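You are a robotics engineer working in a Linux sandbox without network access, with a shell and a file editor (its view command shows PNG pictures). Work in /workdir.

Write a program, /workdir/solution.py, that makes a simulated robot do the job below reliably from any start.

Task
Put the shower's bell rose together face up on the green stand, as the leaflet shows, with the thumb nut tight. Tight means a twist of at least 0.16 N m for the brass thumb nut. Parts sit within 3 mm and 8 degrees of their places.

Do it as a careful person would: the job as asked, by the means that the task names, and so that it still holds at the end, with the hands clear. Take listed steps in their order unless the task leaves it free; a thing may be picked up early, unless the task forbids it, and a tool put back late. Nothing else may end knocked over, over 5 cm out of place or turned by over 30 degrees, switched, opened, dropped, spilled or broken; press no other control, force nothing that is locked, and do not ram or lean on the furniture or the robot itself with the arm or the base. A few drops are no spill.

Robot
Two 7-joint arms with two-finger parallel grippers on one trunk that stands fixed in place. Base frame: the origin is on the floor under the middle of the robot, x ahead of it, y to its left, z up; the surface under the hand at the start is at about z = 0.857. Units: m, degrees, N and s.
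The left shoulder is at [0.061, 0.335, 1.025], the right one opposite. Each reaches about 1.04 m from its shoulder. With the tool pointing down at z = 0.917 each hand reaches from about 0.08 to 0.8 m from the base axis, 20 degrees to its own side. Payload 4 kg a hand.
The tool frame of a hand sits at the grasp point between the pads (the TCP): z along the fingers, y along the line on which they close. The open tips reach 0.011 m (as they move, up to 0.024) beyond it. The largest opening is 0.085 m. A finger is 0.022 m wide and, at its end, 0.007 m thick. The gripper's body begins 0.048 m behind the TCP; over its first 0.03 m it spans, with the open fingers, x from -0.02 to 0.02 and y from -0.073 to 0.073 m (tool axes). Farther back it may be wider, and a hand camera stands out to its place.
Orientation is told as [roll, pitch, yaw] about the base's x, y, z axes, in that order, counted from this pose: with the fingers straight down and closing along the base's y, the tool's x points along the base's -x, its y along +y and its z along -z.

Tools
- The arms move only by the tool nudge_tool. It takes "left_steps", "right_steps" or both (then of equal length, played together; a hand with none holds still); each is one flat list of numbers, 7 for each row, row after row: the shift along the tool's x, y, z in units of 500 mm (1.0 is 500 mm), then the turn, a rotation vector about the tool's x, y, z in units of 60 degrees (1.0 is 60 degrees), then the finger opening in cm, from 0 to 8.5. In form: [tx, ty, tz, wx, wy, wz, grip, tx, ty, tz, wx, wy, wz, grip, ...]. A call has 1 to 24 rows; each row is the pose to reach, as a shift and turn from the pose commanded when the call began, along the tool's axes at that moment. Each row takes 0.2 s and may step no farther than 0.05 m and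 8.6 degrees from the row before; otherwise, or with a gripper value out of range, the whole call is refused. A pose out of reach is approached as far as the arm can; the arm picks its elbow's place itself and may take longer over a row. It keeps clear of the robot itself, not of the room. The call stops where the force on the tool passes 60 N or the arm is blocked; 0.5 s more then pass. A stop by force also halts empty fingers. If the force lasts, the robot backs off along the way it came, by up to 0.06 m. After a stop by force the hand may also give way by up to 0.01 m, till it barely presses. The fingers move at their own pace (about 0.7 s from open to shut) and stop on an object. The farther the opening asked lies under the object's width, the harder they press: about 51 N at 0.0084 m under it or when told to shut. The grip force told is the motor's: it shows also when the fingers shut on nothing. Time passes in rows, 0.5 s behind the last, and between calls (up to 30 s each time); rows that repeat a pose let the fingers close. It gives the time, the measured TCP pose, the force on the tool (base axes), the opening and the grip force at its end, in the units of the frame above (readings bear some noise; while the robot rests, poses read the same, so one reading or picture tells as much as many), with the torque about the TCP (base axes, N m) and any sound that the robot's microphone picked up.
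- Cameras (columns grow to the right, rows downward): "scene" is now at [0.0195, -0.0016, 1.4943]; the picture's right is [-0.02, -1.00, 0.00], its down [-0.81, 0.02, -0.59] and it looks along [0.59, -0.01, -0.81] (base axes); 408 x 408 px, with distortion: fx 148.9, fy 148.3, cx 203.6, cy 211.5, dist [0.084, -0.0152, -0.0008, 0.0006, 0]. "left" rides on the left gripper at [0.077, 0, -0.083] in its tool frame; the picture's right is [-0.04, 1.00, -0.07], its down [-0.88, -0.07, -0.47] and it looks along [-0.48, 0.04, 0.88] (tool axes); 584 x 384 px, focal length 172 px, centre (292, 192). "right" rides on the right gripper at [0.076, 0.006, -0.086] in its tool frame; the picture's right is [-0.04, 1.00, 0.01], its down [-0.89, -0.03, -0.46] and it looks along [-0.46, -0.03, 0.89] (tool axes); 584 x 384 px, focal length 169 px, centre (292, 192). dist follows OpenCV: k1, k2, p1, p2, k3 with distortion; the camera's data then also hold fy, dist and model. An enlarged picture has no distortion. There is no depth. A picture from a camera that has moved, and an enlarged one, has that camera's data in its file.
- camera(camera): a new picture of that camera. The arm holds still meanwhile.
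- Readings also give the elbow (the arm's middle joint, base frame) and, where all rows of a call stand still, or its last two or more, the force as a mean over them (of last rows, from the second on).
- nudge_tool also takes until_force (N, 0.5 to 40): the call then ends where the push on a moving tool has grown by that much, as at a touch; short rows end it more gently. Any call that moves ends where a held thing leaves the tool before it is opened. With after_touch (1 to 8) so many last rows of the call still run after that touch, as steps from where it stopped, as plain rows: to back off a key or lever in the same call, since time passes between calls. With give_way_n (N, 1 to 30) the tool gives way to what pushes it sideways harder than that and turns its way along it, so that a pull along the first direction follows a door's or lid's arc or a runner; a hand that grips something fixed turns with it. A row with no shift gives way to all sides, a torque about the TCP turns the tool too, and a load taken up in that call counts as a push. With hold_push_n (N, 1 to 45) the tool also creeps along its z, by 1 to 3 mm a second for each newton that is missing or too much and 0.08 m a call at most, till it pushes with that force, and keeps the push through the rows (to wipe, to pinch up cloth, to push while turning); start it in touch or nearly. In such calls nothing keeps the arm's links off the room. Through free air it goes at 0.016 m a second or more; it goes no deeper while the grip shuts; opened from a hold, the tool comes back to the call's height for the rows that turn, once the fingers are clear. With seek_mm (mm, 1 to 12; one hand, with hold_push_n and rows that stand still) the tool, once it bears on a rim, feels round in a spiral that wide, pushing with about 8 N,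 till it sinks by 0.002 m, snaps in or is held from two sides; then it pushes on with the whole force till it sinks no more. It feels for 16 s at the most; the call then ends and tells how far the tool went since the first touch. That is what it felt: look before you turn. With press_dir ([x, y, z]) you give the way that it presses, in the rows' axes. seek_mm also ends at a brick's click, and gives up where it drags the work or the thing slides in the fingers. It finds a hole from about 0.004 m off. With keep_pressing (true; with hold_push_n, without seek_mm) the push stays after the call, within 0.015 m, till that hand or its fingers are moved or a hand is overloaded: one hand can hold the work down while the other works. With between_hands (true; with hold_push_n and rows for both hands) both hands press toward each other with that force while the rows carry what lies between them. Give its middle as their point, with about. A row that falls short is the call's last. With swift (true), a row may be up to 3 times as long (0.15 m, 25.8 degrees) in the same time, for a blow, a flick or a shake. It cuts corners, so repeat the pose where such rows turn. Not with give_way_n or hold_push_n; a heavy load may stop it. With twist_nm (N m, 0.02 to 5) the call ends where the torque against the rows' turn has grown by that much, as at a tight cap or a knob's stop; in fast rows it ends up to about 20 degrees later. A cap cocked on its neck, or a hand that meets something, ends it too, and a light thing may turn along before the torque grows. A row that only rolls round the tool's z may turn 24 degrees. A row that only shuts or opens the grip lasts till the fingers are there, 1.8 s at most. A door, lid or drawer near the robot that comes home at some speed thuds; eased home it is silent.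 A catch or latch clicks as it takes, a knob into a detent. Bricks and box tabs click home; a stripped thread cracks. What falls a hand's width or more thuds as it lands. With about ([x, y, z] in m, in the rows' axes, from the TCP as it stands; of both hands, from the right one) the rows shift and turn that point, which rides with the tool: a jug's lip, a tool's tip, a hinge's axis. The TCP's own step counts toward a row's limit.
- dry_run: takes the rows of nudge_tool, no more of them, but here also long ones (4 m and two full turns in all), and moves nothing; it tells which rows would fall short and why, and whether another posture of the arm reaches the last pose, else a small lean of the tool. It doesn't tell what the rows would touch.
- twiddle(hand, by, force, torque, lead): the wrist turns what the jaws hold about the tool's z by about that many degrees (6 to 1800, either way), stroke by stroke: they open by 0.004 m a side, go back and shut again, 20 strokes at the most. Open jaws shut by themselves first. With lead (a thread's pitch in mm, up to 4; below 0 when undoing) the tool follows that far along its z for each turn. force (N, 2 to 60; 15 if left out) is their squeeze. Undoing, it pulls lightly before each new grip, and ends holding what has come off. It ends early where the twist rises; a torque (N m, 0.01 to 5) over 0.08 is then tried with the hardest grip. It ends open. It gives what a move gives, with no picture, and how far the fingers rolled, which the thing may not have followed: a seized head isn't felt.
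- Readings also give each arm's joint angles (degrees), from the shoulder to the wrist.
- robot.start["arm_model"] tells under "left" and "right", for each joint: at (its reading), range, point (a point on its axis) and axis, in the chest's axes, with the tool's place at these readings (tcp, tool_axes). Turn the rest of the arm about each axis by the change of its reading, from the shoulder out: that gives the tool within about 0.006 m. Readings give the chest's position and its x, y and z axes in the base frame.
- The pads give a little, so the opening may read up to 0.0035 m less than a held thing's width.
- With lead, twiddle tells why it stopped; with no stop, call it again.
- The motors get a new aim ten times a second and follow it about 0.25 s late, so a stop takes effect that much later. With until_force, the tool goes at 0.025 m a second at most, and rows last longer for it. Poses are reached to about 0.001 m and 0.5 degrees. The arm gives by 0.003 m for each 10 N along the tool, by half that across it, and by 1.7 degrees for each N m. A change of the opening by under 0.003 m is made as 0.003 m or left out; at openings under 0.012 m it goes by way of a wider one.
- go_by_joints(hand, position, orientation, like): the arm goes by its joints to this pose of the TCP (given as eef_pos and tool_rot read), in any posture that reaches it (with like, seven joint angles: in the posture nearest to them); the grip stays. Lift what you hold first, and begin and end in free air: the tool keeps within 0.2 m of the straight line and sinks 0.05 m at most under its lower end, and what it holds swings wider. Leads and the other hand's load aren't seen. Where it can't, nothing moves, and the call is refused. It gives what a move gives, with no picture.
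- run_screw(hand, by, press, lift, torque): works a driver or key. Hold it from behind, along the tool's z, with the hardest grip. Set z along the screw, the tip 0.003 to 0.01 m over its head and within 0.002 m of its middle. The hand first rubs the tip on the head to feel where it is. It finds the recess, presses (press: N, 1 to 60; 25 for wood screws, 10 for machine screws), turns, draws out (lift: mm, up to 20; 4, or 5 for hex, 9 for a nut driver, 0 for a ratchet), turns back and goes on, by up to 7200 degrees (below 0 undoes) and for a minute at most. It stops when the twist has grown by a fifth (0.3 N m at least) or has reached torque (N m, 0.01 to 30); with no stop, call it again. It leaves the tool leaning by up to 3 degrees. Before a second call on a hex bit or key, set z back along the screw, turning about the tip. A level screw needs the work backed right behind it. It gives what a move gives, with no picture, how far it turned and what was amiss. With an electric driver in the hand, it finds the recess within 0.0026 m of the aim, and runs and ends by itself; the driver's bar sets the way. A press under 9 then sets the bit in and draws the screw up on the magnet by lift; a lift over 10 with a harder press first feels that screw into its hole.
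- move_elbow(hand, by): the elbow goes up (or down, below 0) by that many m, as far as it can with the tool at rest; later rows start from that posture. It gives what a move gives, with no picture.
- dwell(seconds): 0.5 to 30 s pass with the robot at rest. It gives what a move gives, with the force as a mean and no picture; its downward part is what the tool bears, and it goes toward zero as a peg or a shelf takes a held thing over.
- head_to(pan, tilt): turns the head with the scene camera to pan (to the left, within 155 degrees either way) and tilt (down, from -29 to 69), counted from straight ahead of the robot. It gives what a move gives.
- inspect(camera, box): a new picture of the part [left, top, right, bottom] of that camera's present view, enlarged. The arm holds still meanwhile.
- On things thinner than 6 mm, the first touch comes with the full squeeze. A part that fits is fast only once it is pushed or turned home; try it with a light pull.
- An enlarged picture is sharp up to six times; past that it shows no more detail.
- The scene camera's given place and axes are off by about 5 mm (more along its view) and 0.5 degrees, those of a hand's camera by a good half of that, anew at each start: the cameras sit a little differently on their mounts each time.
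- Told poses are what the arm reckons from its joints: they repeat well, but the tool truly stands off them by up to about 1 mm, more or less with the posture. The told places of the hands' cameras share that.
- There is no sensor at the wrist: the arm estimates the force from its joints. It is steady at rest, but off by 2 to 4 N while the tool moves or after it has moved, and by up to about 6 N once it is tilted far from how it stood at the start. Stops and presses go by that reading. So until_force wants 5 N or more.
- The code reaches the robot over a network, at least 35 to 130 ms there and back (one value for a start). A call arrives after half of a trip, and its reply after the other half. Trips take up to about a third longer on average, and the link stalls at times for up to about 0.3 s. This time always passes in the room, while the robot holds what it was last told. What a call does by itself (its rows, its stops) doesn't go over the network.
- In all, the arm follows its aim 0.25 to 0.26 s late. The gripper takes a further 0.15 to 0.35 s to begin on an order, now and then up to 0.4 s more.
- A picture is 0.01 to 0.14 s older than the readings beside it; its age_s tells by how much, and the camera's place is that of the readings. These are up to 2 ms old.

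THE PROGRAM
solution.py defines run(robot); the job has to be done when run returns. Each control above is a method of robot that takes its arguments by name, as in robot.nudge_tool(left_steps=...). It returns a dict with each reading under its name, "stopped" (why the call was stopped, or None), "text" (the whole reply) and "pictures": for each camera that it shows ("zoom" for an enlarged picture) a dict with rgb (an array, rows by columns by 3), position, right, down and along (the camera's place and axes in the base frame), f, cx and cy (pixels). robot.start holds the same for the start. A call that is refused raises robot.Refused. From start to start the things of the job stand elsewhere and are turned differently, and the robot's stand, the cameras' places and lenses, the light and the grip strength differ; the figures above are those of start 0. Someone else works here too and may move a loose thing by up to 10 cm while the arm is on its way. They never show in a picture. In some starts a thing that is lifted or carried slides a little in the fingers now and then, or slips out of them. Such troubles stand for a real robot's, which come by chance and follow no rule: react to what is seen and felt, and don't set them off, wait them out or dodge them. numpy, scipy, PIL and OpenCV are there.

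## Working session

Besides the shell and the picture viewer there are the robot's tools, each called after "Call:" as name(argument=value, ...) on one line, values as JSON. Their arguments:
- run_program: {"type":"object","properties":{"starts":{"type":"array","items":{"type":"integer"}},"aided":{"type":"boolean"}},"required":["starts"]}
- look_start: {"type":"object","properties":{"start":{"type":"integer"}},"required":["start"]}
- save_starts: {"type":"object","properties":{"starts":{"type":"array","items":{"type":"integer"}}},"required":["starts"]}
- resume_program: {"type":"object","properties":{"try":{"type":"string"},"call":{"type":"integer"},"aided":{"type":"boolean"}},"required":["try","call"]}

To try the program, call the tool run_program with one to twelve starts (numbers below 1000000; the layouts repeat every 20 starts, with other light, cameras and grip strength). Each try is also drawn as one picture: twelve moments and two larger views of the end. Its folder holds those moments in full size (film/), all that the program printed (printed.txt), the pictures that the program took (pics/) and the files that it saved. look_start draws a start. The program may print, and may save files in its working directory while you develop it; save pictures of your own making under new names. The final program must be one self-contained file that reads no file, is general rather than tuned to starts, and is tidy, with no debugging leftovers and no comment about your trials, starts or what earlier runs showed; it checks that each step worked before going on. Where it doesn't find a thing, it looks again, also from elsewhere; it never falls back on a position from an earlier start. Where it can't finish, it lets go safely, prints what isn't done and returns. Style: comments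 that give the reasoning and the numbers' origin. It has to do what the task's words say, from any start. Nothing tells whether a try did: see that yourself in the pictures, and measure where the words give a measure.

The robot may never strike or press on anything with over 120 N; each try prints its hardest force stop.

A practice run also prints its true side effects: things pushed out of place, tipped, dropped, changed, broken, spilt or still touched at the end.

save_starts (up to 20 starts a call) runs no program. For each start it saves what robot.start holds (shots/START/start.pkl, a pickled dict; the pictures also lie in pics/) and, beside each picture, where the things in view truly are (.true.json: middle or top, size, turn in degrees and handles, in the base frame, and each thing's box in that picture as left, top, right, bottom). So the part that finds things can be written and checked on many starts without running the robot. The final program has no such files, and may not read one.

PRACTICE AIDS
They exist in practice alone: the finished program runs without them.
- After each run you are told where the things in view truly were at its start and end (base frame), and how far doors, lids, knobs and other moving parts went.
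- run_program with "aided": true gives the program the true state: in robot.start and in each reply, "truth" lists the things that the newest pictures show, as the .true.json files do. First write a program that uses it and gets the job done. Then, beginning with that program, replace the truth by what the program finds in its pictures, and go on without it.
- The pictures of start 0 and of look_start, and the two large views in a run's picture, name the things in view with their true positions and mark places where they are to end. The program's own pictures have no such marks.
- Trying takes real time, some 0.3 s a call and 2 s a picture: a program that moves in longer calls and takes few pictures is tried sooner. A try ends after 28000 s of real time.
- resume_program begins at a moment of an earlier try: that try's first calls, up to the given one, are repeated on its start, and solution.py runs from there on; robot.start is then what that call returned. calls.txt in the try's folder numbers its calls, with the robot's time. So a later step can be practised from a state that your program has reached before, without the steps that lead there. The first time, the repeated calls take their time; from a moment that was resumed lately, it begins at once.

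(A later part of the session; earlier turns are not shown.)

Call:
resume_program(try="013_start0", call=108, aided=true)

```text
start 0: the program ran to its end; ended at 400 s after 49 calls; force stops 0; side effects: none; picture: runs/014_start0/film.png
truly, at the start (base frame, m): green holding stand middle [0.469, -0.172, 0.873], turned -157.0 degrees; chrome bell middle [0.492, -0.001, 0.903], turned 131.0 degrees; green flow limiter middle [0.401, -0.011, 0.868], turned -156.0 degrees; yellow grit screen middle [0.401, 0.099, 0.867], turned 52.0 degrees; white spreader disc middle [0.408, 0.166, 0.87], turned -47.0 degrees; black rubber gasket middle [0.46, 0.197, 0.866], turned 100.0 degrees; grey nozzle plate middle [0.481, 0.104, 0.867], turned 40.0 degrees; brass thumb nut middle [0.391, 0.061, 0.871], turned 31.0 degrees; blue parts board middle [0.442, 0.084, 0.863], turned -83.0 degrees; comb middle [0.65, 0.108, 0.86], turned -102.0 degrees; empty bulb box middle [0.675, 0.253, 0.935], turned -94.0 degrees; nail brush middle [0.604, -0.037, 0.872], turned 90.0 degrees; mini shower gel bottle flip top middle [0.619, -0.208, 0.931], turned to -0.0 degrees (shut 0.0, open 150.0); mini shower gel bottle flip top middle [0.62, -0.257, 0.931], turned to -0.0 degrees (shut 0.0, open 150.0); empty soap pack middle [0.642, -0.133, 0.878], turned -65.0 degrees; mini shower gel bottle flip top middle [0.626, -0.307, 0.931], turned to -0.0 degrees (shut 0.0, open 150.0)
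truly, at the end (base frame, m): green holding stand middle [0.469, -0.172, 0.873], turned -157.0 degrees; chrome bell middle [0.469, -0.172, 0.917], turned 142.0 degrees; grey nozzle plate middle [0.469, -0.172, 0.944], turned 86.0 degrees; brass thumb nut middle [0.469, -0.172, 0.956], turned -23.0 degrees; mini shower gel bottle flip top middle [0.619, -0.208, 0.931], turned to -0.0 degrees (shut 0.0, open 150.0); mini shower gel bottle flip top middle [0.62, -0.257, 0.931], turned to -0.0 degrees (shut 0.0, open 150.0); mini shower gel bottle middle [0.619, -0.208, 0.891], turned -85.0 degrees; mini shower gel bottle middle [0.621, -0.257, 0.891], turned -85.0 degrees; mini shower gel bottle flip top middle [0.626, -0.307, 0.931], turned to -0.0 degrees (shut 0.0, open 150.0); empty soap pack middle [0.642, -0.133, 0.878], turned -65.0 degrees; nail brush middle [0.604, -0.037, 0.872], turned 90.0 degrees; mini shower gel bottle middle [0.627, -0.307, 0.891], turned -85.0 degrees; blue parts board middle [0.442, 0.084, 0.863], turned -83.0 degrees; boxed guest soap middle [0.632, -0.382, 0.865], turned -88.0 degrees; teal guest towel middle [0.568, 0.691, 1.289], its own corners [[0.607, 0.554, 1.169], [0.574, 0.807, 1.178], [0.546, 0.822, 1.17], [0.559, 0.566, 1.179]], 14% lying open; bell rose leaflet middle [0.492, -0.513, 0.99], turned -83.0 degrees
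truly, parts that move: mini shower gel bottle flip top turns from 0 (shut) to 150 (open) degrees: -0 at the start, -0 to -0 on the way, -0 at the end; mini shower gel bottle flip top turns from 0 (shut) to 150 (open) degrees: -0 at the start, -0 to -0 on the way, -0 at the end; mini shower gel bottle flip top turns from 0 (shut) to 150 (open) degrees: -0 at the start, -0 to -0 on the way, -0 at the end; left top bench drawer slides from 0 (shut) to 400 (open) mm: 0 at the start, 0 to 0 on the way, 0 at the end; mini shower gel bottle flip top turns from 0 (shut) to 150 (open) degrees: -0 at the start, -0 to -0 on the way, -0 at the end; left second bench drawer slides from 0 (shut) to 400 (open) mm: 0 at the start, 0 to 0 on the way, 0 at the end
eft_mean force: [1.48, 0.49, -0.88]
left_torque: [-0.11, 0.04, -0.01]
left_finger_gap: 0.0852
left_grip_force: 0.0
left_joint angles: [-56.0, 28.8, -20.5, 75.4, -35.1, 110.0, -57.3]
left_elbow: [0.167, 0.499, 1.395]
right_eef_pos: [0.4682, -0.1709, 0.9821]
right_tool_rot: [-0.1, 1.3, 103.4]
right_force: [-1.1, 0.6, -0.7]
right_mean force: [-0.98, 0.6, -0.56]
right_torque: [-0.38, -0.23, 0.05]
right_finger_gap: 0.036
right_grip_force: 0.1
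right_joint angles: [48.9, 23.4, 38.5, 93.7, -14.0, 68.1, -84.0]
right_elbow: [0.1779, -0.206, 1.409]
chest position: [-0.0002, -0.0, 1.0249]
chest axes: [[1.0, 0.0, 0.0], [0.0, 1.0, 0.0], [0.0, 0.0, 1.0]]
head pan, tilt: [-1.2, 53.7]
fingers rolled: 451.0
strokes: 5
stopped: the twist at the wrist rose to the torque asked for
the twist at the wrist rose to the torque asked for
twiddle t 398.4 at [ 0.4685 -0.171   0.9824] [-0.3, 1.3, 90.9] F [-1.5 -1.6 -0.5] T [ 0.22 -0.41 -0.12] gap 0.0352 0.0 ['fingers rolled: 3.0', 'strokes: 2', 'stopped: the twist at the wrist rose to the torque asked for']
   TRUTH nut ([0.469, -0.172, 0.956], -23.0, 0, [0.949, 0.964])
   TRUTH plate ([0.469, -0.172, 0.944], 86.0, 0, [0.94, 0.949])
   TRUTH gasket ([0.468, -0.172, 0.936], 97.0, 0, [0.933, 0.94])
   TRUTH bell ([0.469, -0.172, 0.917], 142.0, 0, [0.877, 0.957])
   TRUTH stand ([0.469, -0.172, 0.873], -157.0, 0, [0.857, 0.889])
  fit nut [ 468.67 -174.89  951.92] tilt [0. 0.] q 0.41 [(48, 0.01)]
t: 398.4
left_eef_pos: [0.4209, 0.4203, 1.15]
left_tool_rot: [0.4, -54.9, -90.4]
left_force: [1.5, 0.6, -0.9]
left_mean force: [1.48, 0.5, -0.94]
left_torque: [-0.12, 0.04, -0.01]
left_finger_gap: 0.0852
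left_grip_force: 0.1
left_joint angles: [-56.0, 28.8, -20.5, 75.4, -35.1, 110.0, -57.3]
left_elbow: [0.167, 0.499, 1.395]
right_eef_pos: [0.4685, -0.171, 0.9824]
right_tool_rot: [-0.3, 1.3, 90.9]
right_force: [-1.5, -1.6, -0.5]
right_mean force: [-1.41, -1.45, -0.55]
right_torque: [0.22, -0.41, -0.12]
right_finger_gap: 0.0352
right_grip_force: 0.0
right_joint angles: [50.3, 23.9, 40.9, 93.6, -15.2, 68.5, -95.3]
right_elbow: [0.177, -0.2001, 1.408]
chest position: [-0.0002, -0.0, 1.0249]
chest axes: [[1.0, 0.0, 0.0], [0.0, 1.0, 0.0], [0.0, 0.0, 1.0]]
head pan, tilt: [-1.2, 53.7]
fingers rolled: 3.0
strokes: 2
stopped: the twist at the wrist rose to the torque asked for
the twist at the wrist rose to the torque asked for
   TRUTH nut ([0.469, -0.172, 0.956], -23.0, 0, [0.949, 0.964])
   TRUTH bell ([0.469, -0.172, 0.917], 142.0, 0, [0.877, 0.957])
```

```bash
cd /workdir && ls && cat src/a_geom.py && cat src/x_fit.py && cat src/x_hand.py
```

```text
a1.py
a2.py
cal0.npy
devlib.py
e1.py
e10.py
e11.py
e2.py
e3.py
e4.py
e5.py
e6.py
e7.py
e8.py
e9.py
kin.py
mk.sh
mont.py
pics
runs
shots
solution.py
src
start0
vis0.py
import cv2
import numpy as np
from scipy.ndimage import gaussian_filter1d
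from scipy.optimize import least_squares
from scipy.spatial.transform import Rotation

MM = 0.001
UP = np.array([0.0, 0.0, 1.0])
DOWN_POSE = np.diag([-1.0, 1.0, -1.0])      # the tool's axes at roll = pitch = yaw = 0


def attitude(yaw, pitch=0.0, roll=0.0):
    return Rotation.from_euler("xyz", [roll, pitch, yaw], degrees=True).as_matrix() @ DOWN_POSE


def turn(vector):
    return Rotation.from_rotvec(vector).as_matrix()


def unit(v):
    return v / np.linalg.norm(v, axis=-1, keepdims=True)


def heading(degrees):
    a = np.radians(degrees)
    return np.stack([np.cos(a), np.sin(a), 0 * a], -1)


def lean(axis):
    return np.degrees(np.arccos(np.clip(axis[2], -1, 1)))


class View:
    def __init__(self, picture, tool_pos, tool_axes, error):
        self.rgb = picture["rgb"].astype(np.float32)
        self.f = picture["f"]
        self.centre = np.array([picture["cx"], picture["cy"]]) - 0.5
        self.tool_pos, self.tool_axes = tool_pos, tool_axes
        self.told_pos = np.array(picture["position"], float)
        told = np.stack([picture["right"], picture["down"], picture["along"]], 1)
        self.told_axes = Rotation.from_matrix(told).as_matrix()
        self.correct(error)

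    def correct(self, error):
        self.pos = self.told_pos + self.tool_axes @ error[:3]
        self.axes = turn(self.tool_axes @ error[3:]) @ self.told_axes

    def project(self, points):
        d = (np.asarray(points) - self.pos) @ self.axes
        return d[..., :2] / np.maximum(d[..., 2:], 1e-3) * self.f + self.centre

    def on_plane(self, pixels, point, normal=UP):
        rays = np.concatenate([(pixels - self.centre) / self.f, np.ones_like(pixels[..., :1])], -1) @ self.axes.T
        return self.pos + rays * ((point - self.pos) @ normal / (rays @ normal))[..., None]

    def sample(self, pixels):
        pixels = pixels.astype(np.float32)
        return cv2.remap(self.rgb, pixels[..., 0], pixels[..., 1], cv2.INTER_LINEAR, borderMode=cv2.BORDER_REPLICATE)

    def inside(self, pixels, margin=2):
        return ((pixels > margin) & (pixels < np.array(self.rgb.shape[1::-1]) - 1 - margin)).all(-1)

    def plan(self, centre, half, step):
        n = int(round(half / step))
        g = np.arange(-n, n + 1) * step
        pixels = self.project(np.stack(np.broadcast_arrays(centre[0] + g[:, None], centre[1] + g, centre[2]), -1))
        return self.sample(pixels), self.inside(pixels)

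    def edges(self, points, outward, along, reach, sign):
        at = self.project(points)
        tangent = unit(self.project(points + along * 1e-4) - at)
        normal = tangent[:, ::-1] * [1, -1]
        scale = ((self.project(points + outward * 1e-4) - at) * normal).sum(1) / 1e-4
        normal *= np.sign(scale)[:, None]
        span = max(1.5, reach * np.abs(scale).mean())
        d = np.arange(-span - 3, span + 3.1, 0.25)
        lines = at[:, None] + normal[:, None] * d[:, None]
        profile = sum(self.sample(lines + k * tangent[:, None]) for k in (-1, 0, 1)) / 3
        slope = gaussian_filter1d(profile, 3, axis=1, order=1) * 4
        strength = np.linalg.norm(slope, axis=2) if sign == 0 else sign * slope.sum(2) / 3 ** 0.5
        best = np.where(np.abs(d) <= span, strength, -1).argmax(1).clip(1, len(d) - 2)
        before, peak, after = (strength[np.arange(len(at)), best + k] for k in (-1, 0, 1))
        shift = 0.5 * (before - after) / np.minimum(before - 2 * peak + after, -1e-6)
        found = (peak > 2.5) & (peak >= before) & (peak >= after) & self.inside(at)
        return at + normal * (d[best] + 0.25 * shift.clip(-1, 1))[:, None], found

# radius, height, sign, side
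RINGS = {
 'limiter': [(3.45,10.2,1,0),(6.2,10.2,-1,0),(8.4,10.2,1,0)],
 'screen': [(3.45,9.4,1,0),(5.97,9.4,-1,0),(13.2,9.4,1,0),(15.0,9.4,-1,0)],
 'disc': [(3.45,15.1,1,0),(22.0,9.0,-1,0)],
 'gasket': [(22.0,7,-1,1),(22.0,0,-1,-1),(26.9,7,1,-1),(26.9,0,1,1)],
 'plate': [(8.8,9.3,0,0),(26.8,9.3,0,0)],
 'nut': [(10.56,15.6,-1,0)],
 'bell': [(29.4,60,0,-1),(27.6,60,0,0),(24.2,56,0,0)],
 'tip': [(2.05,80,-1,0)],
}
def ring_points(view,foot,axis,ring,n=90):
    r,h,sign,side=ring
    u=unit(np.cross([0,1,0],axis)); v=np.cross(axis,u)
    a=np.arange(n)*2*np.pi/n
    out=np.cos(a)[:,None]*u+np.sin(a)[:,None]*v
    pts=foot+axis*h*MM+out*r*MM
    keep=np.ones(n,bool) if side==0 else side*((view.pos-pts)*out).sum(1)>0.004
    return pts[keep],out[keep],np.cross(axis,out[keep])
def fit_rings(views,rings,foot,axis=UP,free='xyz',reaches=(1.5,0.8,0.4),log=None):
    x=np.r_[foot/MM,axis[:2]/axis[2]*20]; idx=[i for i,c in enumerate('xyzab') if c in free]
    def pose(x): return x[:3]*MM,unit(np.r_[x[3:]/20,1])
    for reach in reaches:
        E=[];tot=0
        for v in views:
            for ring in rings:
                P,N,T=ring_points(v,*pose(x),ring)
                if len(P)<3: continue
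                uv,ok=v.edges(P,N,T,reach*MM,ring[2]); E.append((v,ring,uv[ok])); tot+=len(P)
        def res(y,split=False):
            z=x.copy(); z[idx]=y; f,ax=pose(z); o=[]
            for v,ring,uv in E:
                c=f+ax*ring[1]*MM; o.append(np.linalg.norm(v.on_plane(uv,c,ax)-c,axis=1)/MM-ring[0])
            return o if split else np.concatenate(o)
        x[idx]=least_squares(res,x[idx],loss='cauchy',f_scale=reach/4).x
    q=(abs(res(x[idx]))<0.2).sum()/tot
    if log: print('  fit',log,(x[:3]).round(2),'tilt',np.degrees(x[3:]/20).round(2),'q',round(q,2),[(len(r),round(float(np.median(r)),2) if len(r) else 0) for r in res(x[idx],True)])
    return (*pose(x),q)
def hex_points(c,yaw,af):
    N=heading(yaw+np.repeat(np.arange(6),10)*60.); T=np.cross(UP,N)
    return c+N*af/2+T*np.tile(np.linspace(-.23,.23,10),6)[:,None]*af,N,T
def fit_hex(views,c,yaw,err,calib,reaches=(2.5,1.2,0.5)):
    x=np.r_[c/MM,yaw,err[[0,1,3,4,5]]/MM]; n=9 if calib else 4
    def e(x): return np.r_[x[4:6],0,x[6:9]]*MM
    for reach in reaches:
        E=[]
        for v in views:
            v.correct(e(x))
            for af,sign in ((24.66,1),(40.23,-1)):
                uv,ok=v.edges(*hex_points(x[:3]*MM,x[3],af*MM),reach*MM,sign); E.append((v,af,uv[ok],np.repeat(np.arange(6),10)[ok]))
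        def res(y):
            z=np.r_[y,x[n:]]; o=[]
            for v,af,uv,i in E:
                v.correct(e(z)); o.append(((v.on_plane(uv,z[:3]*MM)/MM-z[:3])*heading(z[3]+i*60.)).sum(1)-af/2)
            return np.concatenate(o)
        x[:n]=least_squares(res,x[:n],loss='soft_l1',f_scale=0.2).x
    print('  hex',x.round(2),'rms',np.std(res(x[:n])).round(3))
    return x[:3]*MM,x[3],e(x)

import pickle
np.set_printoptions(precision=4,suppress=True,linewidth=160)
def truth(r,name):
    return next((t for t in r['truth'] if t['name'].endswith(name)),None)
def tip(gap): return np.interp(gap,[0,.012,.021,.030,.044,.058,.065,.085],[.0243,.0243,.0241,.0237,.0219,.0195,.0178,.011])
class Hand:
    def __init__(s,robot,side):
        s.robot=robot; s.side=side; s.take(robot.start); s.sync(); s.grip=round(s.gap*100,1) if s.r[side+'_grip_force']<3 else max(0,s.gap*100-0.9); s.grip=min(s.grip,8.5); s.err=np.zeros(6)
        p=robot.start['pictures'].get(side) or robot.camera(camera=side)['pictures'][side]
        s.pic0={k:p[k] for k in ('f','cx','cy')}; s.mt=s.R.T@(p['position']-s.p); s.mA=s.R.T@np.stack([p['right'],p['down'],p['along']],1)
    def take(s,r,tag=None):
        s.r=r
        s.p=np.array(r[s.side+'_eef_pos']); a=r[s.side+'_tool_rot']; s.R=attitude(a[2],a[1],a[0]); s.F=np.array(r[s.side+'_force']); s.T=np.array(r[s.side+'_torque']); s.gap=r[s.side+'_finger_gap']
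        if tag is not None: print(tag,'t',r['t'],'at',s.p,a,'F',s.F,'T',s.T,'gap',s.gap,r[s.side+'_grip_force'],[l for l in r['text'].split('\n') if not l.startswith(('t:','left_','right_','chest','head pan','left joints','right joints'))])
        return r
    def sync(s): s.cp=s.p.copy(); s.cR=s.R.copy()
    def move(s,p=None,R=None,grip=None,step=0.045,hold=0,astep=8.0,tag=None,**kw):
        p=s.cp if p is None else np.array(p,float); R=s.cR if R is None else R
        if grip is not None: s.grip=float(np.clip(grip,0,8.5))
        while True:
            d=s.cR.T@(p-s.cp); w=Rotation.from_matrix(s.cR.T@R).as_rotvec(degrees=True)
            n=max(1,int(np.ceil(max(np.linalg.norm(d)/step,np.linalg.norm(w)/astep))))
            m=min(n,24-hold)
            rows=[list(d*k/n/0.5)+list(w*k/n/60)+[s.grip] for k in range(1,m+1)]
            if m==n: rows+=[rows[-1]]*hold
            r=s.take(s.robot.nudge_tool(**{s.side+'_steps':[float(v) for row in rows for v in row]},**kw),tag)
            s.cp=s.cp+s.cR@d*m/n; s.cR=s.cR@Rotation.from_rotvec(w*m/n,degrees=True).as_matrix()
            if r['stopped'] or 'hold_push_n' in kw or 'out of reach' in r['text']:
                if tag is None: s.take(r,'!!')
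                s.sync(); break
            if m==n: break
        return r
    def fine(s,p,R,tol=0.55*MM):
        s.move(p,R,hold=1)
        for i in range(4):
            e=p-s.p; w=Rotation.from_matrix(R@s.R.T).as_rotvec(degrees=True)
            if abs(e[:2]).max()<tol and abs(e[2])<0.9*MM and abs(w).max()<0.35: break
            s.cp=s.cp-e*(abs(e)>tol); s.cR=turn(-np.radians(w*(abs(w)>0.35)))@s.cR
            s.move(p,R,hold=1)
        print('   fine',i,((s.p-p)/MM).round(1))
    def look(s,X,size):
        d=(X-s.p-s.R@s.mt)@(s.R@s.mA); k=s.pic0
        u,v=d[:2]/d[2]*k['f']+[k['cx'],k['cy']]
        h=np.clip(size*k['f']*np.linalg.norm(d)/d[2]**2,64,384); w=h*584/384
        u=np.clip(u,w/2,584-w/2); v=np.clip(v,h/2,384-h/2)
        r=s.robot.inspect(camera=s.side,box=[float(u-w/2),float(v-h/2),float(u+w/2),float(v+h/2)]); s.truth=r
        return View(r['pictures']['zoom'],s.p.copy(),s.R.copy(),s.err)
def tr(H,*names):
    for n in names:
        t=truth(H.truth,n)
        print('   TRUTH',n,t and (t['centre'],t['yaw'],t['tilt'],t['foot_top_z']))
def tpos(r,n):
    t=truth(r,n); return np.r_[t['centre'][:2],t['foot_top_z'][0]]
```

```bash
cd /workdir && cat e6.py e7.py e10.py e11.py; head -c 6000 runs/014_start0/printed.txt
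```

```text
def run(robot):
    L=Hand(robot,'left'); H=Hand(robot,'right')
    L.move([0.36,0.40,1.18],attitude(30))
    S=tpos(robot.start,'stand')+UP*0.032; syaw=truth(robot.start,'stand')['yaw']
    V=[]
    for yaw,dx,h in ((-10,0,0.10),(-10,0.06,0.04),(-10,-0.02,0.03),(-90,0,0.10),(-170,0.06,0.04),(-170,-0.02,0.04)):
        R=attitude(yaw); H.move(S+[0,0,h]-R[:,0]*dx,R,hold=3); V.append(H.look(S,0.06))
    S,syaw,H.err=fit_hex(V,S,syaw,H.err,True)
    B=tpos(robot.start,'bell'); byaw=truth(robot.start,'bell')['yaw']
    R=attitude(-90); H.move([H.cp[0],H.cp[1],B[2]+0.13],R); H.move(B+UP*0.12,R,hold=3)
    v=H.look(B+UP*0.06,0.085); B,ax,q=fit_rings([v],RINGS['bell'],B,log='bell'); fit_rings([v],RINGS['tip'],B,free='xy',log='tip')
    H.fine(B+UP*(0.048+tip(0.058)),R); H.move(grip=0,hold=2,tag='grip')
    off=H.R.T@(B-H.p)
    H.move(H.cp+UP*0.05,step=0.01,hold=2,tag='lift')
    v=H.look(H.p+H.R@off+UP*0.06,0.085); tr(H,'bell')
    B2,ax,q=fit_rings([v],RINGS['bell'],H.p+H.R@off,free='xyzab',log='bell in hand'); fit_rings([v],RINGS['tip'],B2,ax,free='xy',log='tip')
    print('off',off,H.R.T@(B2-H.p))
    d=(syaw-byaw+30)%60-30; R=attitude(-90+d); print('turn',d)
    H.move(S+UP*0.02-R@off,R,step=0.03,hold=2); H.fine(S+UP*0.003-R@off,R)
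    pickle.dump((S,syaw,H.err,off),open('state.pkl','wb')); print(repr((S,syaw,H.err,off)))
    v=H.look(H.p+H.R@off+UP*0.06,0.1); tr(H,'bell','stand')
    H.move(H.cp-UP*0.022,step=0.002,until_force=8,tag='down'); print('foot',(H.p+H.R@off-S)/MM)
    v=H.look(H.p+H.R@off+UP*0.06,0.1); tr(H,'bell','stand')
    H.move(hold=2,hold_push_n=10,seek_mm=2,tag='seek'); print('foot',(H.p+H.R@off-S)/MM)
    v=H.look(H.p+H.R@off+UP*0.06,0.1); tr(H,'bell','stand')
    H.move(grip=7.5,hold=2); H.move(H.cp+UP*0.055,hold=2)
    v=H.look(S+UP*0.05,0.1); tr(H,'bell','stand')
    B,ax,q=fit_rings([v],RINGS['bell'],tpos(H.truth,'bell'),log='bell'); fit_rings([v],RINGS['tip'],B,free='xy',log='tip')
P0={'limiter':(0.401,-0.011),'screen':(0.401,0.099),'disc':(0.408,0.166),'gasket':(0.46,0.197),'plate':(0.481,0.104),'nut':(0.391,0.061)}
SPEC={'limiter':(21.4,10.2,2,-90,58),'screen':(30,9.4,2,-90,59),'disc':(44,9,2,-45,59.5),'gasket':(53.8,7,3.2,-150,57.5),'plate':(58.8,9.3,2,-135,62),'nut':(24,15.6,7,-90,76)}
def run(robot):
    H=Hand(robot,'right'); H.err=np.array([ 0.00021,  0.00071,  0.    , -0.00246, -0.00112,  0.00536])
    B=np.array([0.46875,-0.1725,0.8775])
    for n in NAMES:
        dia,ht,low,yaw,rel=SPEC[n]; R=attitude(yaw); X=np.r_[P0[n],0.8635]
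        H.move([H.cp[0],H.cp[1],1.01]); H.move([X[0],X[1],0.99],R,grip=dia/10+1.0); H.move(X+UP*0.06,hold=3)
        v=H.look(X,dia*MM*1.4); X,ax,q=fit_rings([v],RINGS[n],X,log=n)
        H.fine(X+UP*(low*MM+tip(dia*MM)),R)
        H.move(grip=dia/10-(0.2 if n=='gasket' else 0.5),hold=3,tag='grip'); off=H.R.T@(X-H.p)
        H.move(H.cp+UP*0.03,step=0.01); H.move([H.cp[0],H.cp[1],0.99],step=0.03); R=attitude(-90)
        H.move(B+UP*0.12-R@off,R,step=0.03,hold=3)
        v=H.look(H.p+H.R@off+UP*ht*MM,dia*MM*1.4); tr(H,n)
        X2,ax,q=fit_rings([v],RINGS[n],H.p+H.R@off,free='xyzab',log='in hand'); X2,ax,q=fit_rings([v],RINGS[n],H.p+H.R@off,free='xyz',log='in hand')
        print('off',off/MM,H.R.T@(X2-H.p)/MM); off=H.R.T@(X2-H.p)
        v=H.look(B+UP*0.07,0.09); tr(H,'bell'); B,ax,q=fit_rings([v],RINGS['tip'],B,free='xy',log='tip')
        H.move(B+UP*0.09-R@off,R); H.fine(B+UP*0.083-R@off,R)
        H.move(B+UP*rel*MM-R@off,step=0.002,until_force=6,tag='down'); print('foot',(H.p+H.R@off-B)/MM)
        v=H.look(B+UP*0.07,0.08); tr(H,n,'bell')
        if n=='nut':
            H.take(robot.twiddle(hand='right',by=1800,force=15,torque=0.22,lead=1.0),'twiddle'); H.sync(); H.grip=H.gap*100
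            v=H.look(B+UP*0.07,0.08); tr(H,n,'bell','stand')
        H.move(grip=dia/10+0.4,hold=3,tag='open'); H.move(H.cp+UP*0.05,step=0.02,hold=2)
        v=H.look(B+UP*0.06,0.08); tr(H,n,'bell')
NAMES=['limiter','screen','disc','gasket','plate','nut']
RINGS['gasket']=[(22.0,7,-1,1),(22.0,0,-1,-1),(26.9,7,1,-1),(26.9,0,1,1)]
def run(robot):
    H=Hand(robot,'right'); L=Hand(robot,'left'); H.err=np.array([ 0.00021,  0.00071,  0.    , -0.00246, -0.00112,  0.00536])
    B=np.array([0.46875,-0.1725,0.8775])
    X=np.array([0.40815,0.16589,0.8635]); R=attitude(-135)
    H.move([H.cp[0],H.cp[1],1.01]); H.move([X[0],X[1],0.99],R,grip=5.2); H.move(X+UP*0.06,hold=3)
    H.fine(X+UP*(1.5*MM+tip(0.044)),R); H.move(grip=0,hold=3,tag='grip'); off=H.R.T@(X-H.p); off[1]=0
    H.move(H.cp+UP*0.03,step=0.01); H.move([H.cp[0],H.cp[1],0.99],step=0.03); R=attitude(-90)
    H.move(B+UP*0.09-R@off,R,step=0.03); H.fine(B+UP*0.083-R@off,R)
    H.move(B+UP*59.5*MM-R@off,step=0.002,until_force=6,tag='down'); H.move(grip=4.8,hold=3,tag='open'); H.move(H.cp+UP*0.05,step=0.02,hold=2)
    v=H.look(B+UP*0.06,0.08); tr(H,'disc','bell')
    X=np.array([0.4603,0.1972,0.8635]); R=attitude(-90)
    L.take(robot.go_by_joints(hand='left',position=[0.42,0.40,1.06],orientation=[0,-55,-90])); L.sync()
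    L.move([0.42,0.36,0.96],hold=3)
    G=X-R[:,1]*0.0235
    H.move([G[0],G[1],0.99],R,grip=1.8); H.move(G+UP*0.07,R,hold=3)
    v=H.look(X,0.075); tr(H,'gasket')
    H.fine(G+UP*(2*MM+tip(0.005)),R)
    H.move(grip=0,hold=3,tag='grip'); v=H.look(X+UP*0.005,0.075); tr(H,'gasket'); off=H.R.T@(X-H.p)
    H.move(H.cp+UP*0.02,step=0.005,tag='up',hold=3); v=H.look(H.p+H.R@off,0.075); tr(H,'gasket'); L.look(H.p+H.R@off,0.06)
    H.move([H.cp[0],H.cp[1],0.99],step=0.03); H.move(B+UP*0.09-R@off,R,step=0.03,hold=3,tag='over');  v=H.look(H.p+H.R@off,0.075); tr(H,'gasket')
    pickle.dump((v.__dict__,H.p,H.R,off),open('g.pkl','wb'))
    H.fine(B+UP*0.066-R@off,R); v=H.look(H.p+H.R@off,0.075); tr(H,'gasket')
    H.move(B+UP*58.5*MM-R@off,step=0.002,until_force=6,tag='down'); v=H.look(H.p+H.R@off,0.075); tr(H,'gasket')
    H.move(grip=1.3,hold=3,tag='open');  v=H.look(H.p+H.R@off,0.075); tr(H,'gasket'); H.move(H.cp+UP*0.05,step=0.02,hold=2)
    v=H.look(B+UP*0.06,0.08); tr(H,'gasket','bell')
P0={'plate':(0.481,0.104),'nut':(0.391,0.061)}
SPEC={'plate':(58.8,9.3,1.5,-135,62),'nut':(24,15.6,7,-90,75)}
def run(robot):
    H=Hand(robot,'right'); L=Hand(robot,'left'); H.err=np.array([ 0.00021,  0.00071,  0.    , -0.00246, -0.00112,  0.00536])
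    B=np.array([0.46875,-0.1725,0.8775])
    L.move([0.42,0.42,1.15])
    for n in P0:
        dia,ht,low,yaw,rel=SPEC[n]; R=attitude(yaw); X=np.r_[P0[n],0.8635]
        H.move([H.cp[0],H.cp[1],1.01]); H.move([X[0],X[1],0.99],R,grip=dia/10+1.0); H.move(X+UP*0.06,hold=3)
        v=H.look(X,dia*MM*1.4); X,ax,q=fit_rings([v],RINGS[n],X,log=n)
        H.fine(X+UP*(low*MM+tip(dia*MM)),R)
        H.move(grip=0,hold=3,tag='grip'); off=H.R.T@(X-H.p)
        H.move(H.cp+UP*0.03,step=0.01); H.move([H.cp[0],H.cp[1],0.99],step=0.03); R=attitude(-90)
        H.move(B+UP*0.13-R@off,R,step=0.03,hold=3)
        v=H.look(H.p+H.R@off+UP*ht*MM,dia*MM*1.4); tr(H,n)
        X2,ax,q=fit_rings([v],RINGS[n],H.p+H.R@off,free='xyzab',log='in hand')
        print('off',off/MM,H.R.T@(X2-H.p)/MM); off=H.R.T@(X2-H.p)
        v=H.look(B+UP*0.07,0.09); tr(H,'bell'); B,ax,q=fit_rings([v],RINGS['tip'],B,free='xy',log='tip')
        H.move(B+UP*0.09-R@off,R); H.fine(B+UP*0.083-R@off,R)
        H.move(B+UP*(rel-2)*MM-R@off,step=0.002,until_force=6,tag='down'); print('foot',(H.p+H.R@off-B)/MM)
        v=H.look(B+UP*0.07,0.08); tr(H,n,'bell')
        if n=='nut':
          for k in range(4):
            r=H.take(robot.twiddle(hand='right',by=1800,force=15,torque=0.22,lead=1.0),'twiddle'); H.sync(); H.grip=H.gap*100
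            v=H.look(B+UP*0.07,0.08); tr(H,n,'plate','gasket','bell','stand'); fit_rings([v],RINGS[n],tpos(H.truth,'nut'),log='nut')
            if len(r['text'].split('\n'))>23: print(r['text']); print(r['stopped'])
        else: H.move(grip=dia/10+0.4,hold=3,tag='open')
        H.move(H.cp+UP*0.05,step=0.02,hold=2)
        v=H.look(B+UP*0.06,0.08); tr(H,n,'bell')
  fit plate [482.3  103.69 863.12] tilt [0. 0.] q 0.97 [(90, 0.08), (90, -0.02)]
   fine 1 [ 0.5 -0.3  0.3]
grip t 170.2 at [0.4828 0.1039 0.8842] [0.0, 0.0, -134.8] F [-0.9 -0.1 -0.5] T [-0.19 -0.04 -0.25] gap 0.0588 49.4 []
   TRUTH plate ([0.469, -0.172, 1.012], 88.0, 0, [1.007, 1.017])
  fit in hand [ 469.38 -171.64 1008.04] tilt [-0.22 -0.41] q 0.81 [(90, 0.14), (86, -0.03)]
off [-0.505  -0.206  21.0772] [ 0.1887 -0.0484 20.561 ]
   TRUTH bell ([0.468, -0.172, 0.917], 144.0, 0, [0.877, 0.957])
  fit tip [ 468.75 -172.5   877.5 ] tilt [0. 0.] q 0.0 [(0, 0)]
   fine 1 [ 0.  -0.  -0.2]
down t 182.1 at [ 0.4693 -0.1726  0.9614] [-0.1, 0.1, -89.9] F [-1.9  1.1  1.1] T [-0.35 -0.19  0.09] gap 0.0584 49.0 ["stopped in row 12 (right hand): the force on the tool changed by as much as was asked; the commanded pose now lies on the row's line, as far along as the tool got"]
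foot [ 0.4653  0.1244 63.3395]
   TRUTH plate ([0.468, -0.173, 0.945], 88.0, 0, [0.94, 0.949])
   TRUTH bell ([0.468, -0.172, 0.917], 144.0, 0, [0.877, 0.957])
open t 183.9 at [ 0.4693 -0.1726  0.9614] [-0.1, 0.1, -89.9] F [-2.1  1.2  0.3] T [-0.32 -0.2   0.12] gap 0.0632 0.1 []
   TRUTH plate ([0.468, -0.173, 0.944], 88.0, 0, [0.94, 0.949])
   TRUTH bell ([0.468, -0.172, 0.917], 144.0, 0, [0.877, 0.957])
  fit nut [392.29  61.19 863.12] tilt [0. 0.] q 1.0 [(90, 0.0)]
   fine 1 [ 0.2  0.1 -0.3]
grip t 195.2 at [0.3925 0.0613 0.8938] [0.3, 0.0, -90.0] F [-2.5 -0.4 -1.2] T [ 0.04 -0.29 -0.07] gap 0.024 50.8 []
   TRUTH nut ([0.468, -0.172, 1.015], 31.0, 0, [1.007, 1.023])
  fit in hand [ 468.87 -172.31 1007.11] tilt [ 0.26 -0.1 ] q 0.93 [(89, 0.0)]
off [-0.106  -0.3712 30.6769] [-0.013  -0.0866 30.5878]
   TRUTH bell ([0.468, -0.172, 0.917], 144.0, 0, [0.877, 0.957])
  fit tip [ 469.05 -172.52  877.5 ] tilt [0. 0.] q 1.0 [(90, 0.04)]
   fine 0 [-0.1 -0.4 -0.7]
down t 204.5 at [ 0.4689 -0.173   0.9855] [0.3, 0.0, -90.0] F [-0.8  1.   1.8] T [-0.19  0.04  0.05] gap 0.024 50.4 ["stopped in row 6 (right hand): the force on the tool changed by as much as was asked; the commanded pose now lies on the row's line, as far along as the tool got"]
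foot [-0.0726 -0.4979 77.4122]
   TRUTH nut ([0.468, -0.172, 0.963], 31.0, 0, [0.955, 0.97])
   TRUTH bell ([0.468, -0.172, 0.917], 144.0, 0, [0.877, 0.957])
twiddle t 271.8 at [ 0.4687 -0.172   0.984 ] [0.0, -0.8, -9.4] F [-1.6  1.2  1. ] T [-0.54 -0.25 -0.13] gap 0.0356 0.1 ['fingers rolled: 1000.0', 'strokes: 6']
   TRUTH nut ([0.469, -0.172, 0.96], 113.0, 0, [0.952, 0.968])
   TRUTH plate ([0.469, -0.173, 0.944], 83.0, 0, [0.94, 0.949])
   TRUTH gasket ([0.468, -0.172, 0.936], 94.0, 0, [0.933, 0.94])
   TRUTH bell ([0.469, -0.172, 0.917], 139.0, 0, [0.877, 0.957])
   TRUTH stand ([0.469, -0.172, 0.873], -157.0, 0, [0.857, 0.889])
  fit nut [ 468.99 -172.99  952.63] tilt [0. 0.] q 0.89 [(82, 0.0)]
t: 271.8
left_eef_pos: [0.4209, 0.4203, 1.15]
left_tool_rot: [0.4, -54.9, -90.4]
left_force: [1.0, 0.1, -1.7]
left_mean force: [1.05, 0.04, -1.64]
left_torque: [-0.18, -0.01, 0.19]
left_finger_gap: 0.0852
left_grip_force: 0.1
left_joint angles: [-56.0, 28.8, -20.6, 75.4, -35.0, 109.9, -57.3]
left_elbow: [0.167, 0.5001, 1.3951]
right_eef_pos: [0.4687, -0.172, 0.984]
right_tool_rot: [0.0, -0.8, -9.4]
right_force: [-1.6, 1.2, 1.0]
right_mean force: [-1.65, 0.81, 0.93]
right_torque: [-0.54, -0.25, -0.13]
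right_finger_gap: 0.0356
right_grip_force: 0.1
right_joint angles: [67.6, 36.0, 76.5, 94.9, -35.8, 77.3, -175.0]
right_elbow: [0.1662, -0.101, 1.362]
chest position: [-0.0002, -0.0, 1.0249]
chest axes: [[1.0, 0.0, 0.0], [0.0, 1.0, 0.0], [0.0, 0.0, 1.0]]
head pan, tilt: [-1.2, 53.7]
fingers rolled: 1000.0
strokes: 6
None
twiddle t 332.9 at [ 0.4684 -0.1727  0.9825] [-0.9, -0.4, -9.5] F [-1.4  0.6  0.2] T [-0.25 -0.21 -0.06] gap 0.0356 0.0 ['fingers rolled: 720.0', 'strokes: 5']
   TRUTH nut ([0.469, -0.172, 0.958], 115.0, 0, [0.95, 0.966])
   TRUTH plate ([0.47, -0.172, 0.944], 84.0, 0, [0.94, 0.949])
   TRUTH gasket ([0.468, -0.172, 0.936], 95.0, 0, [0.933, 0.94])
   TRUTH bell ([0.469, -0.172, 0.917], 140.0, 0, [0.877, 0.957])
   TRUTH stand ([0.469, -0.172, 0.873], -157.0, 0, [0.857, 0.889])
  fit nut [ 468.69 -172.75  950.88] tilt [0. 0.] q 0.9 [(88, 0.0)]
t: 332.9
left_eef_pos: [0.4209, 0.4203, 1.15]
left_tool_rot: [0.4, -54.9, -90.4]
left_force: [0.8, -0.7, -2.0]
left_mean force: [0.83, -0.75, -1.91]
left_torque: [-0.21, 0.02, 0.13]
left_finger_gap: 0.0852
left_grip_force: 0.0
left_joint angles: [-56.0, 28.8, -20.5, 75.4, -35.0, 110.0, -57.3]
left_elbow: [0.167, 0.5001, 1.3951]
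right_eef_pos: [0.4684, -0.1727, 0.9825]
right_tool_rot: [-0.9, -0.4, -9.5]
right_force: [-1.4, 0.6, 0.2]
right_mean force: [-1.45, 0.58, 0.06]
right_torque: [-0.25, -0.21, -0.06]
right_finger_gap: 0.0356
right_grip_force: 0.0
right_joint angles: [67.5, 36.8, 76.8, 94.4, -35.7, 78.1, -175.2]
right_elbow: [0.168, -0.096, 1.3579]
chest position: [-0.0002, -0.0, 1.0249]
chest axes: [[1.0, 0.0, 0.0], [0.0, 1.0, 0.0], [0.0, 0.0, 1.0]]
head pan, tilt: [-1.2, 53.7]
fingers rolled: 720.0
strokes: 5
None
twiddle t 386.8 at [ 0.4682 -0.1709  0.9821] [-0.1, 1.3, 103.4] F [-1.1  0.6 -0.7] T [-0.38 -0.23  0.05] gap 0.036 0.1 ['fingers rolled: 451.0', 'strokes: 5', 'stopped: the twist at the wrist rose to the torque asked for']
   TRUTH nut ([0.469, -0.172, 0.957], -9.0, 0, [0.949, 0.964])
   TRUTH plate ([0.469, -0.172, 0.944], 87.0, 0, [0.94, 0.949])
   TRUTH gasket ([0.468, -0.172, 0.936], 98.0, 0, [0.933, 0.94])
   TRUTH bell ([0.469, -0.172, 0.917], 143.0, 0, [0.877, 0.957])
   TRUTH stand ([0.469, -0.172, 0.873], -157.0, 0, [0.857, 0.889])
  fit nut [ 469.44 -174.8   952.12] tilt [0. 0.] q 0.58 [(67, 0.01)]
t: 386.8
left_eef_pos: [0.4209, 0.4203, 1.15]
left_tool_rot: [0.4, -54.9, -90.4]
left_force: [1.5, 0.5, -0.9]
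left_mean force: [1.48, 0.49, -0.88]
left_torque: [-0.11, 0.04, -0.01]
left_finger_gap: 0.0852
left_grip_force: 0.0
left_joint angles: [-56.0, 28.8, -20.5, 75.4, -35.1, 110.0, -57.3]
left_elbow: [0.167, 0.499, 1.395]
rig
```

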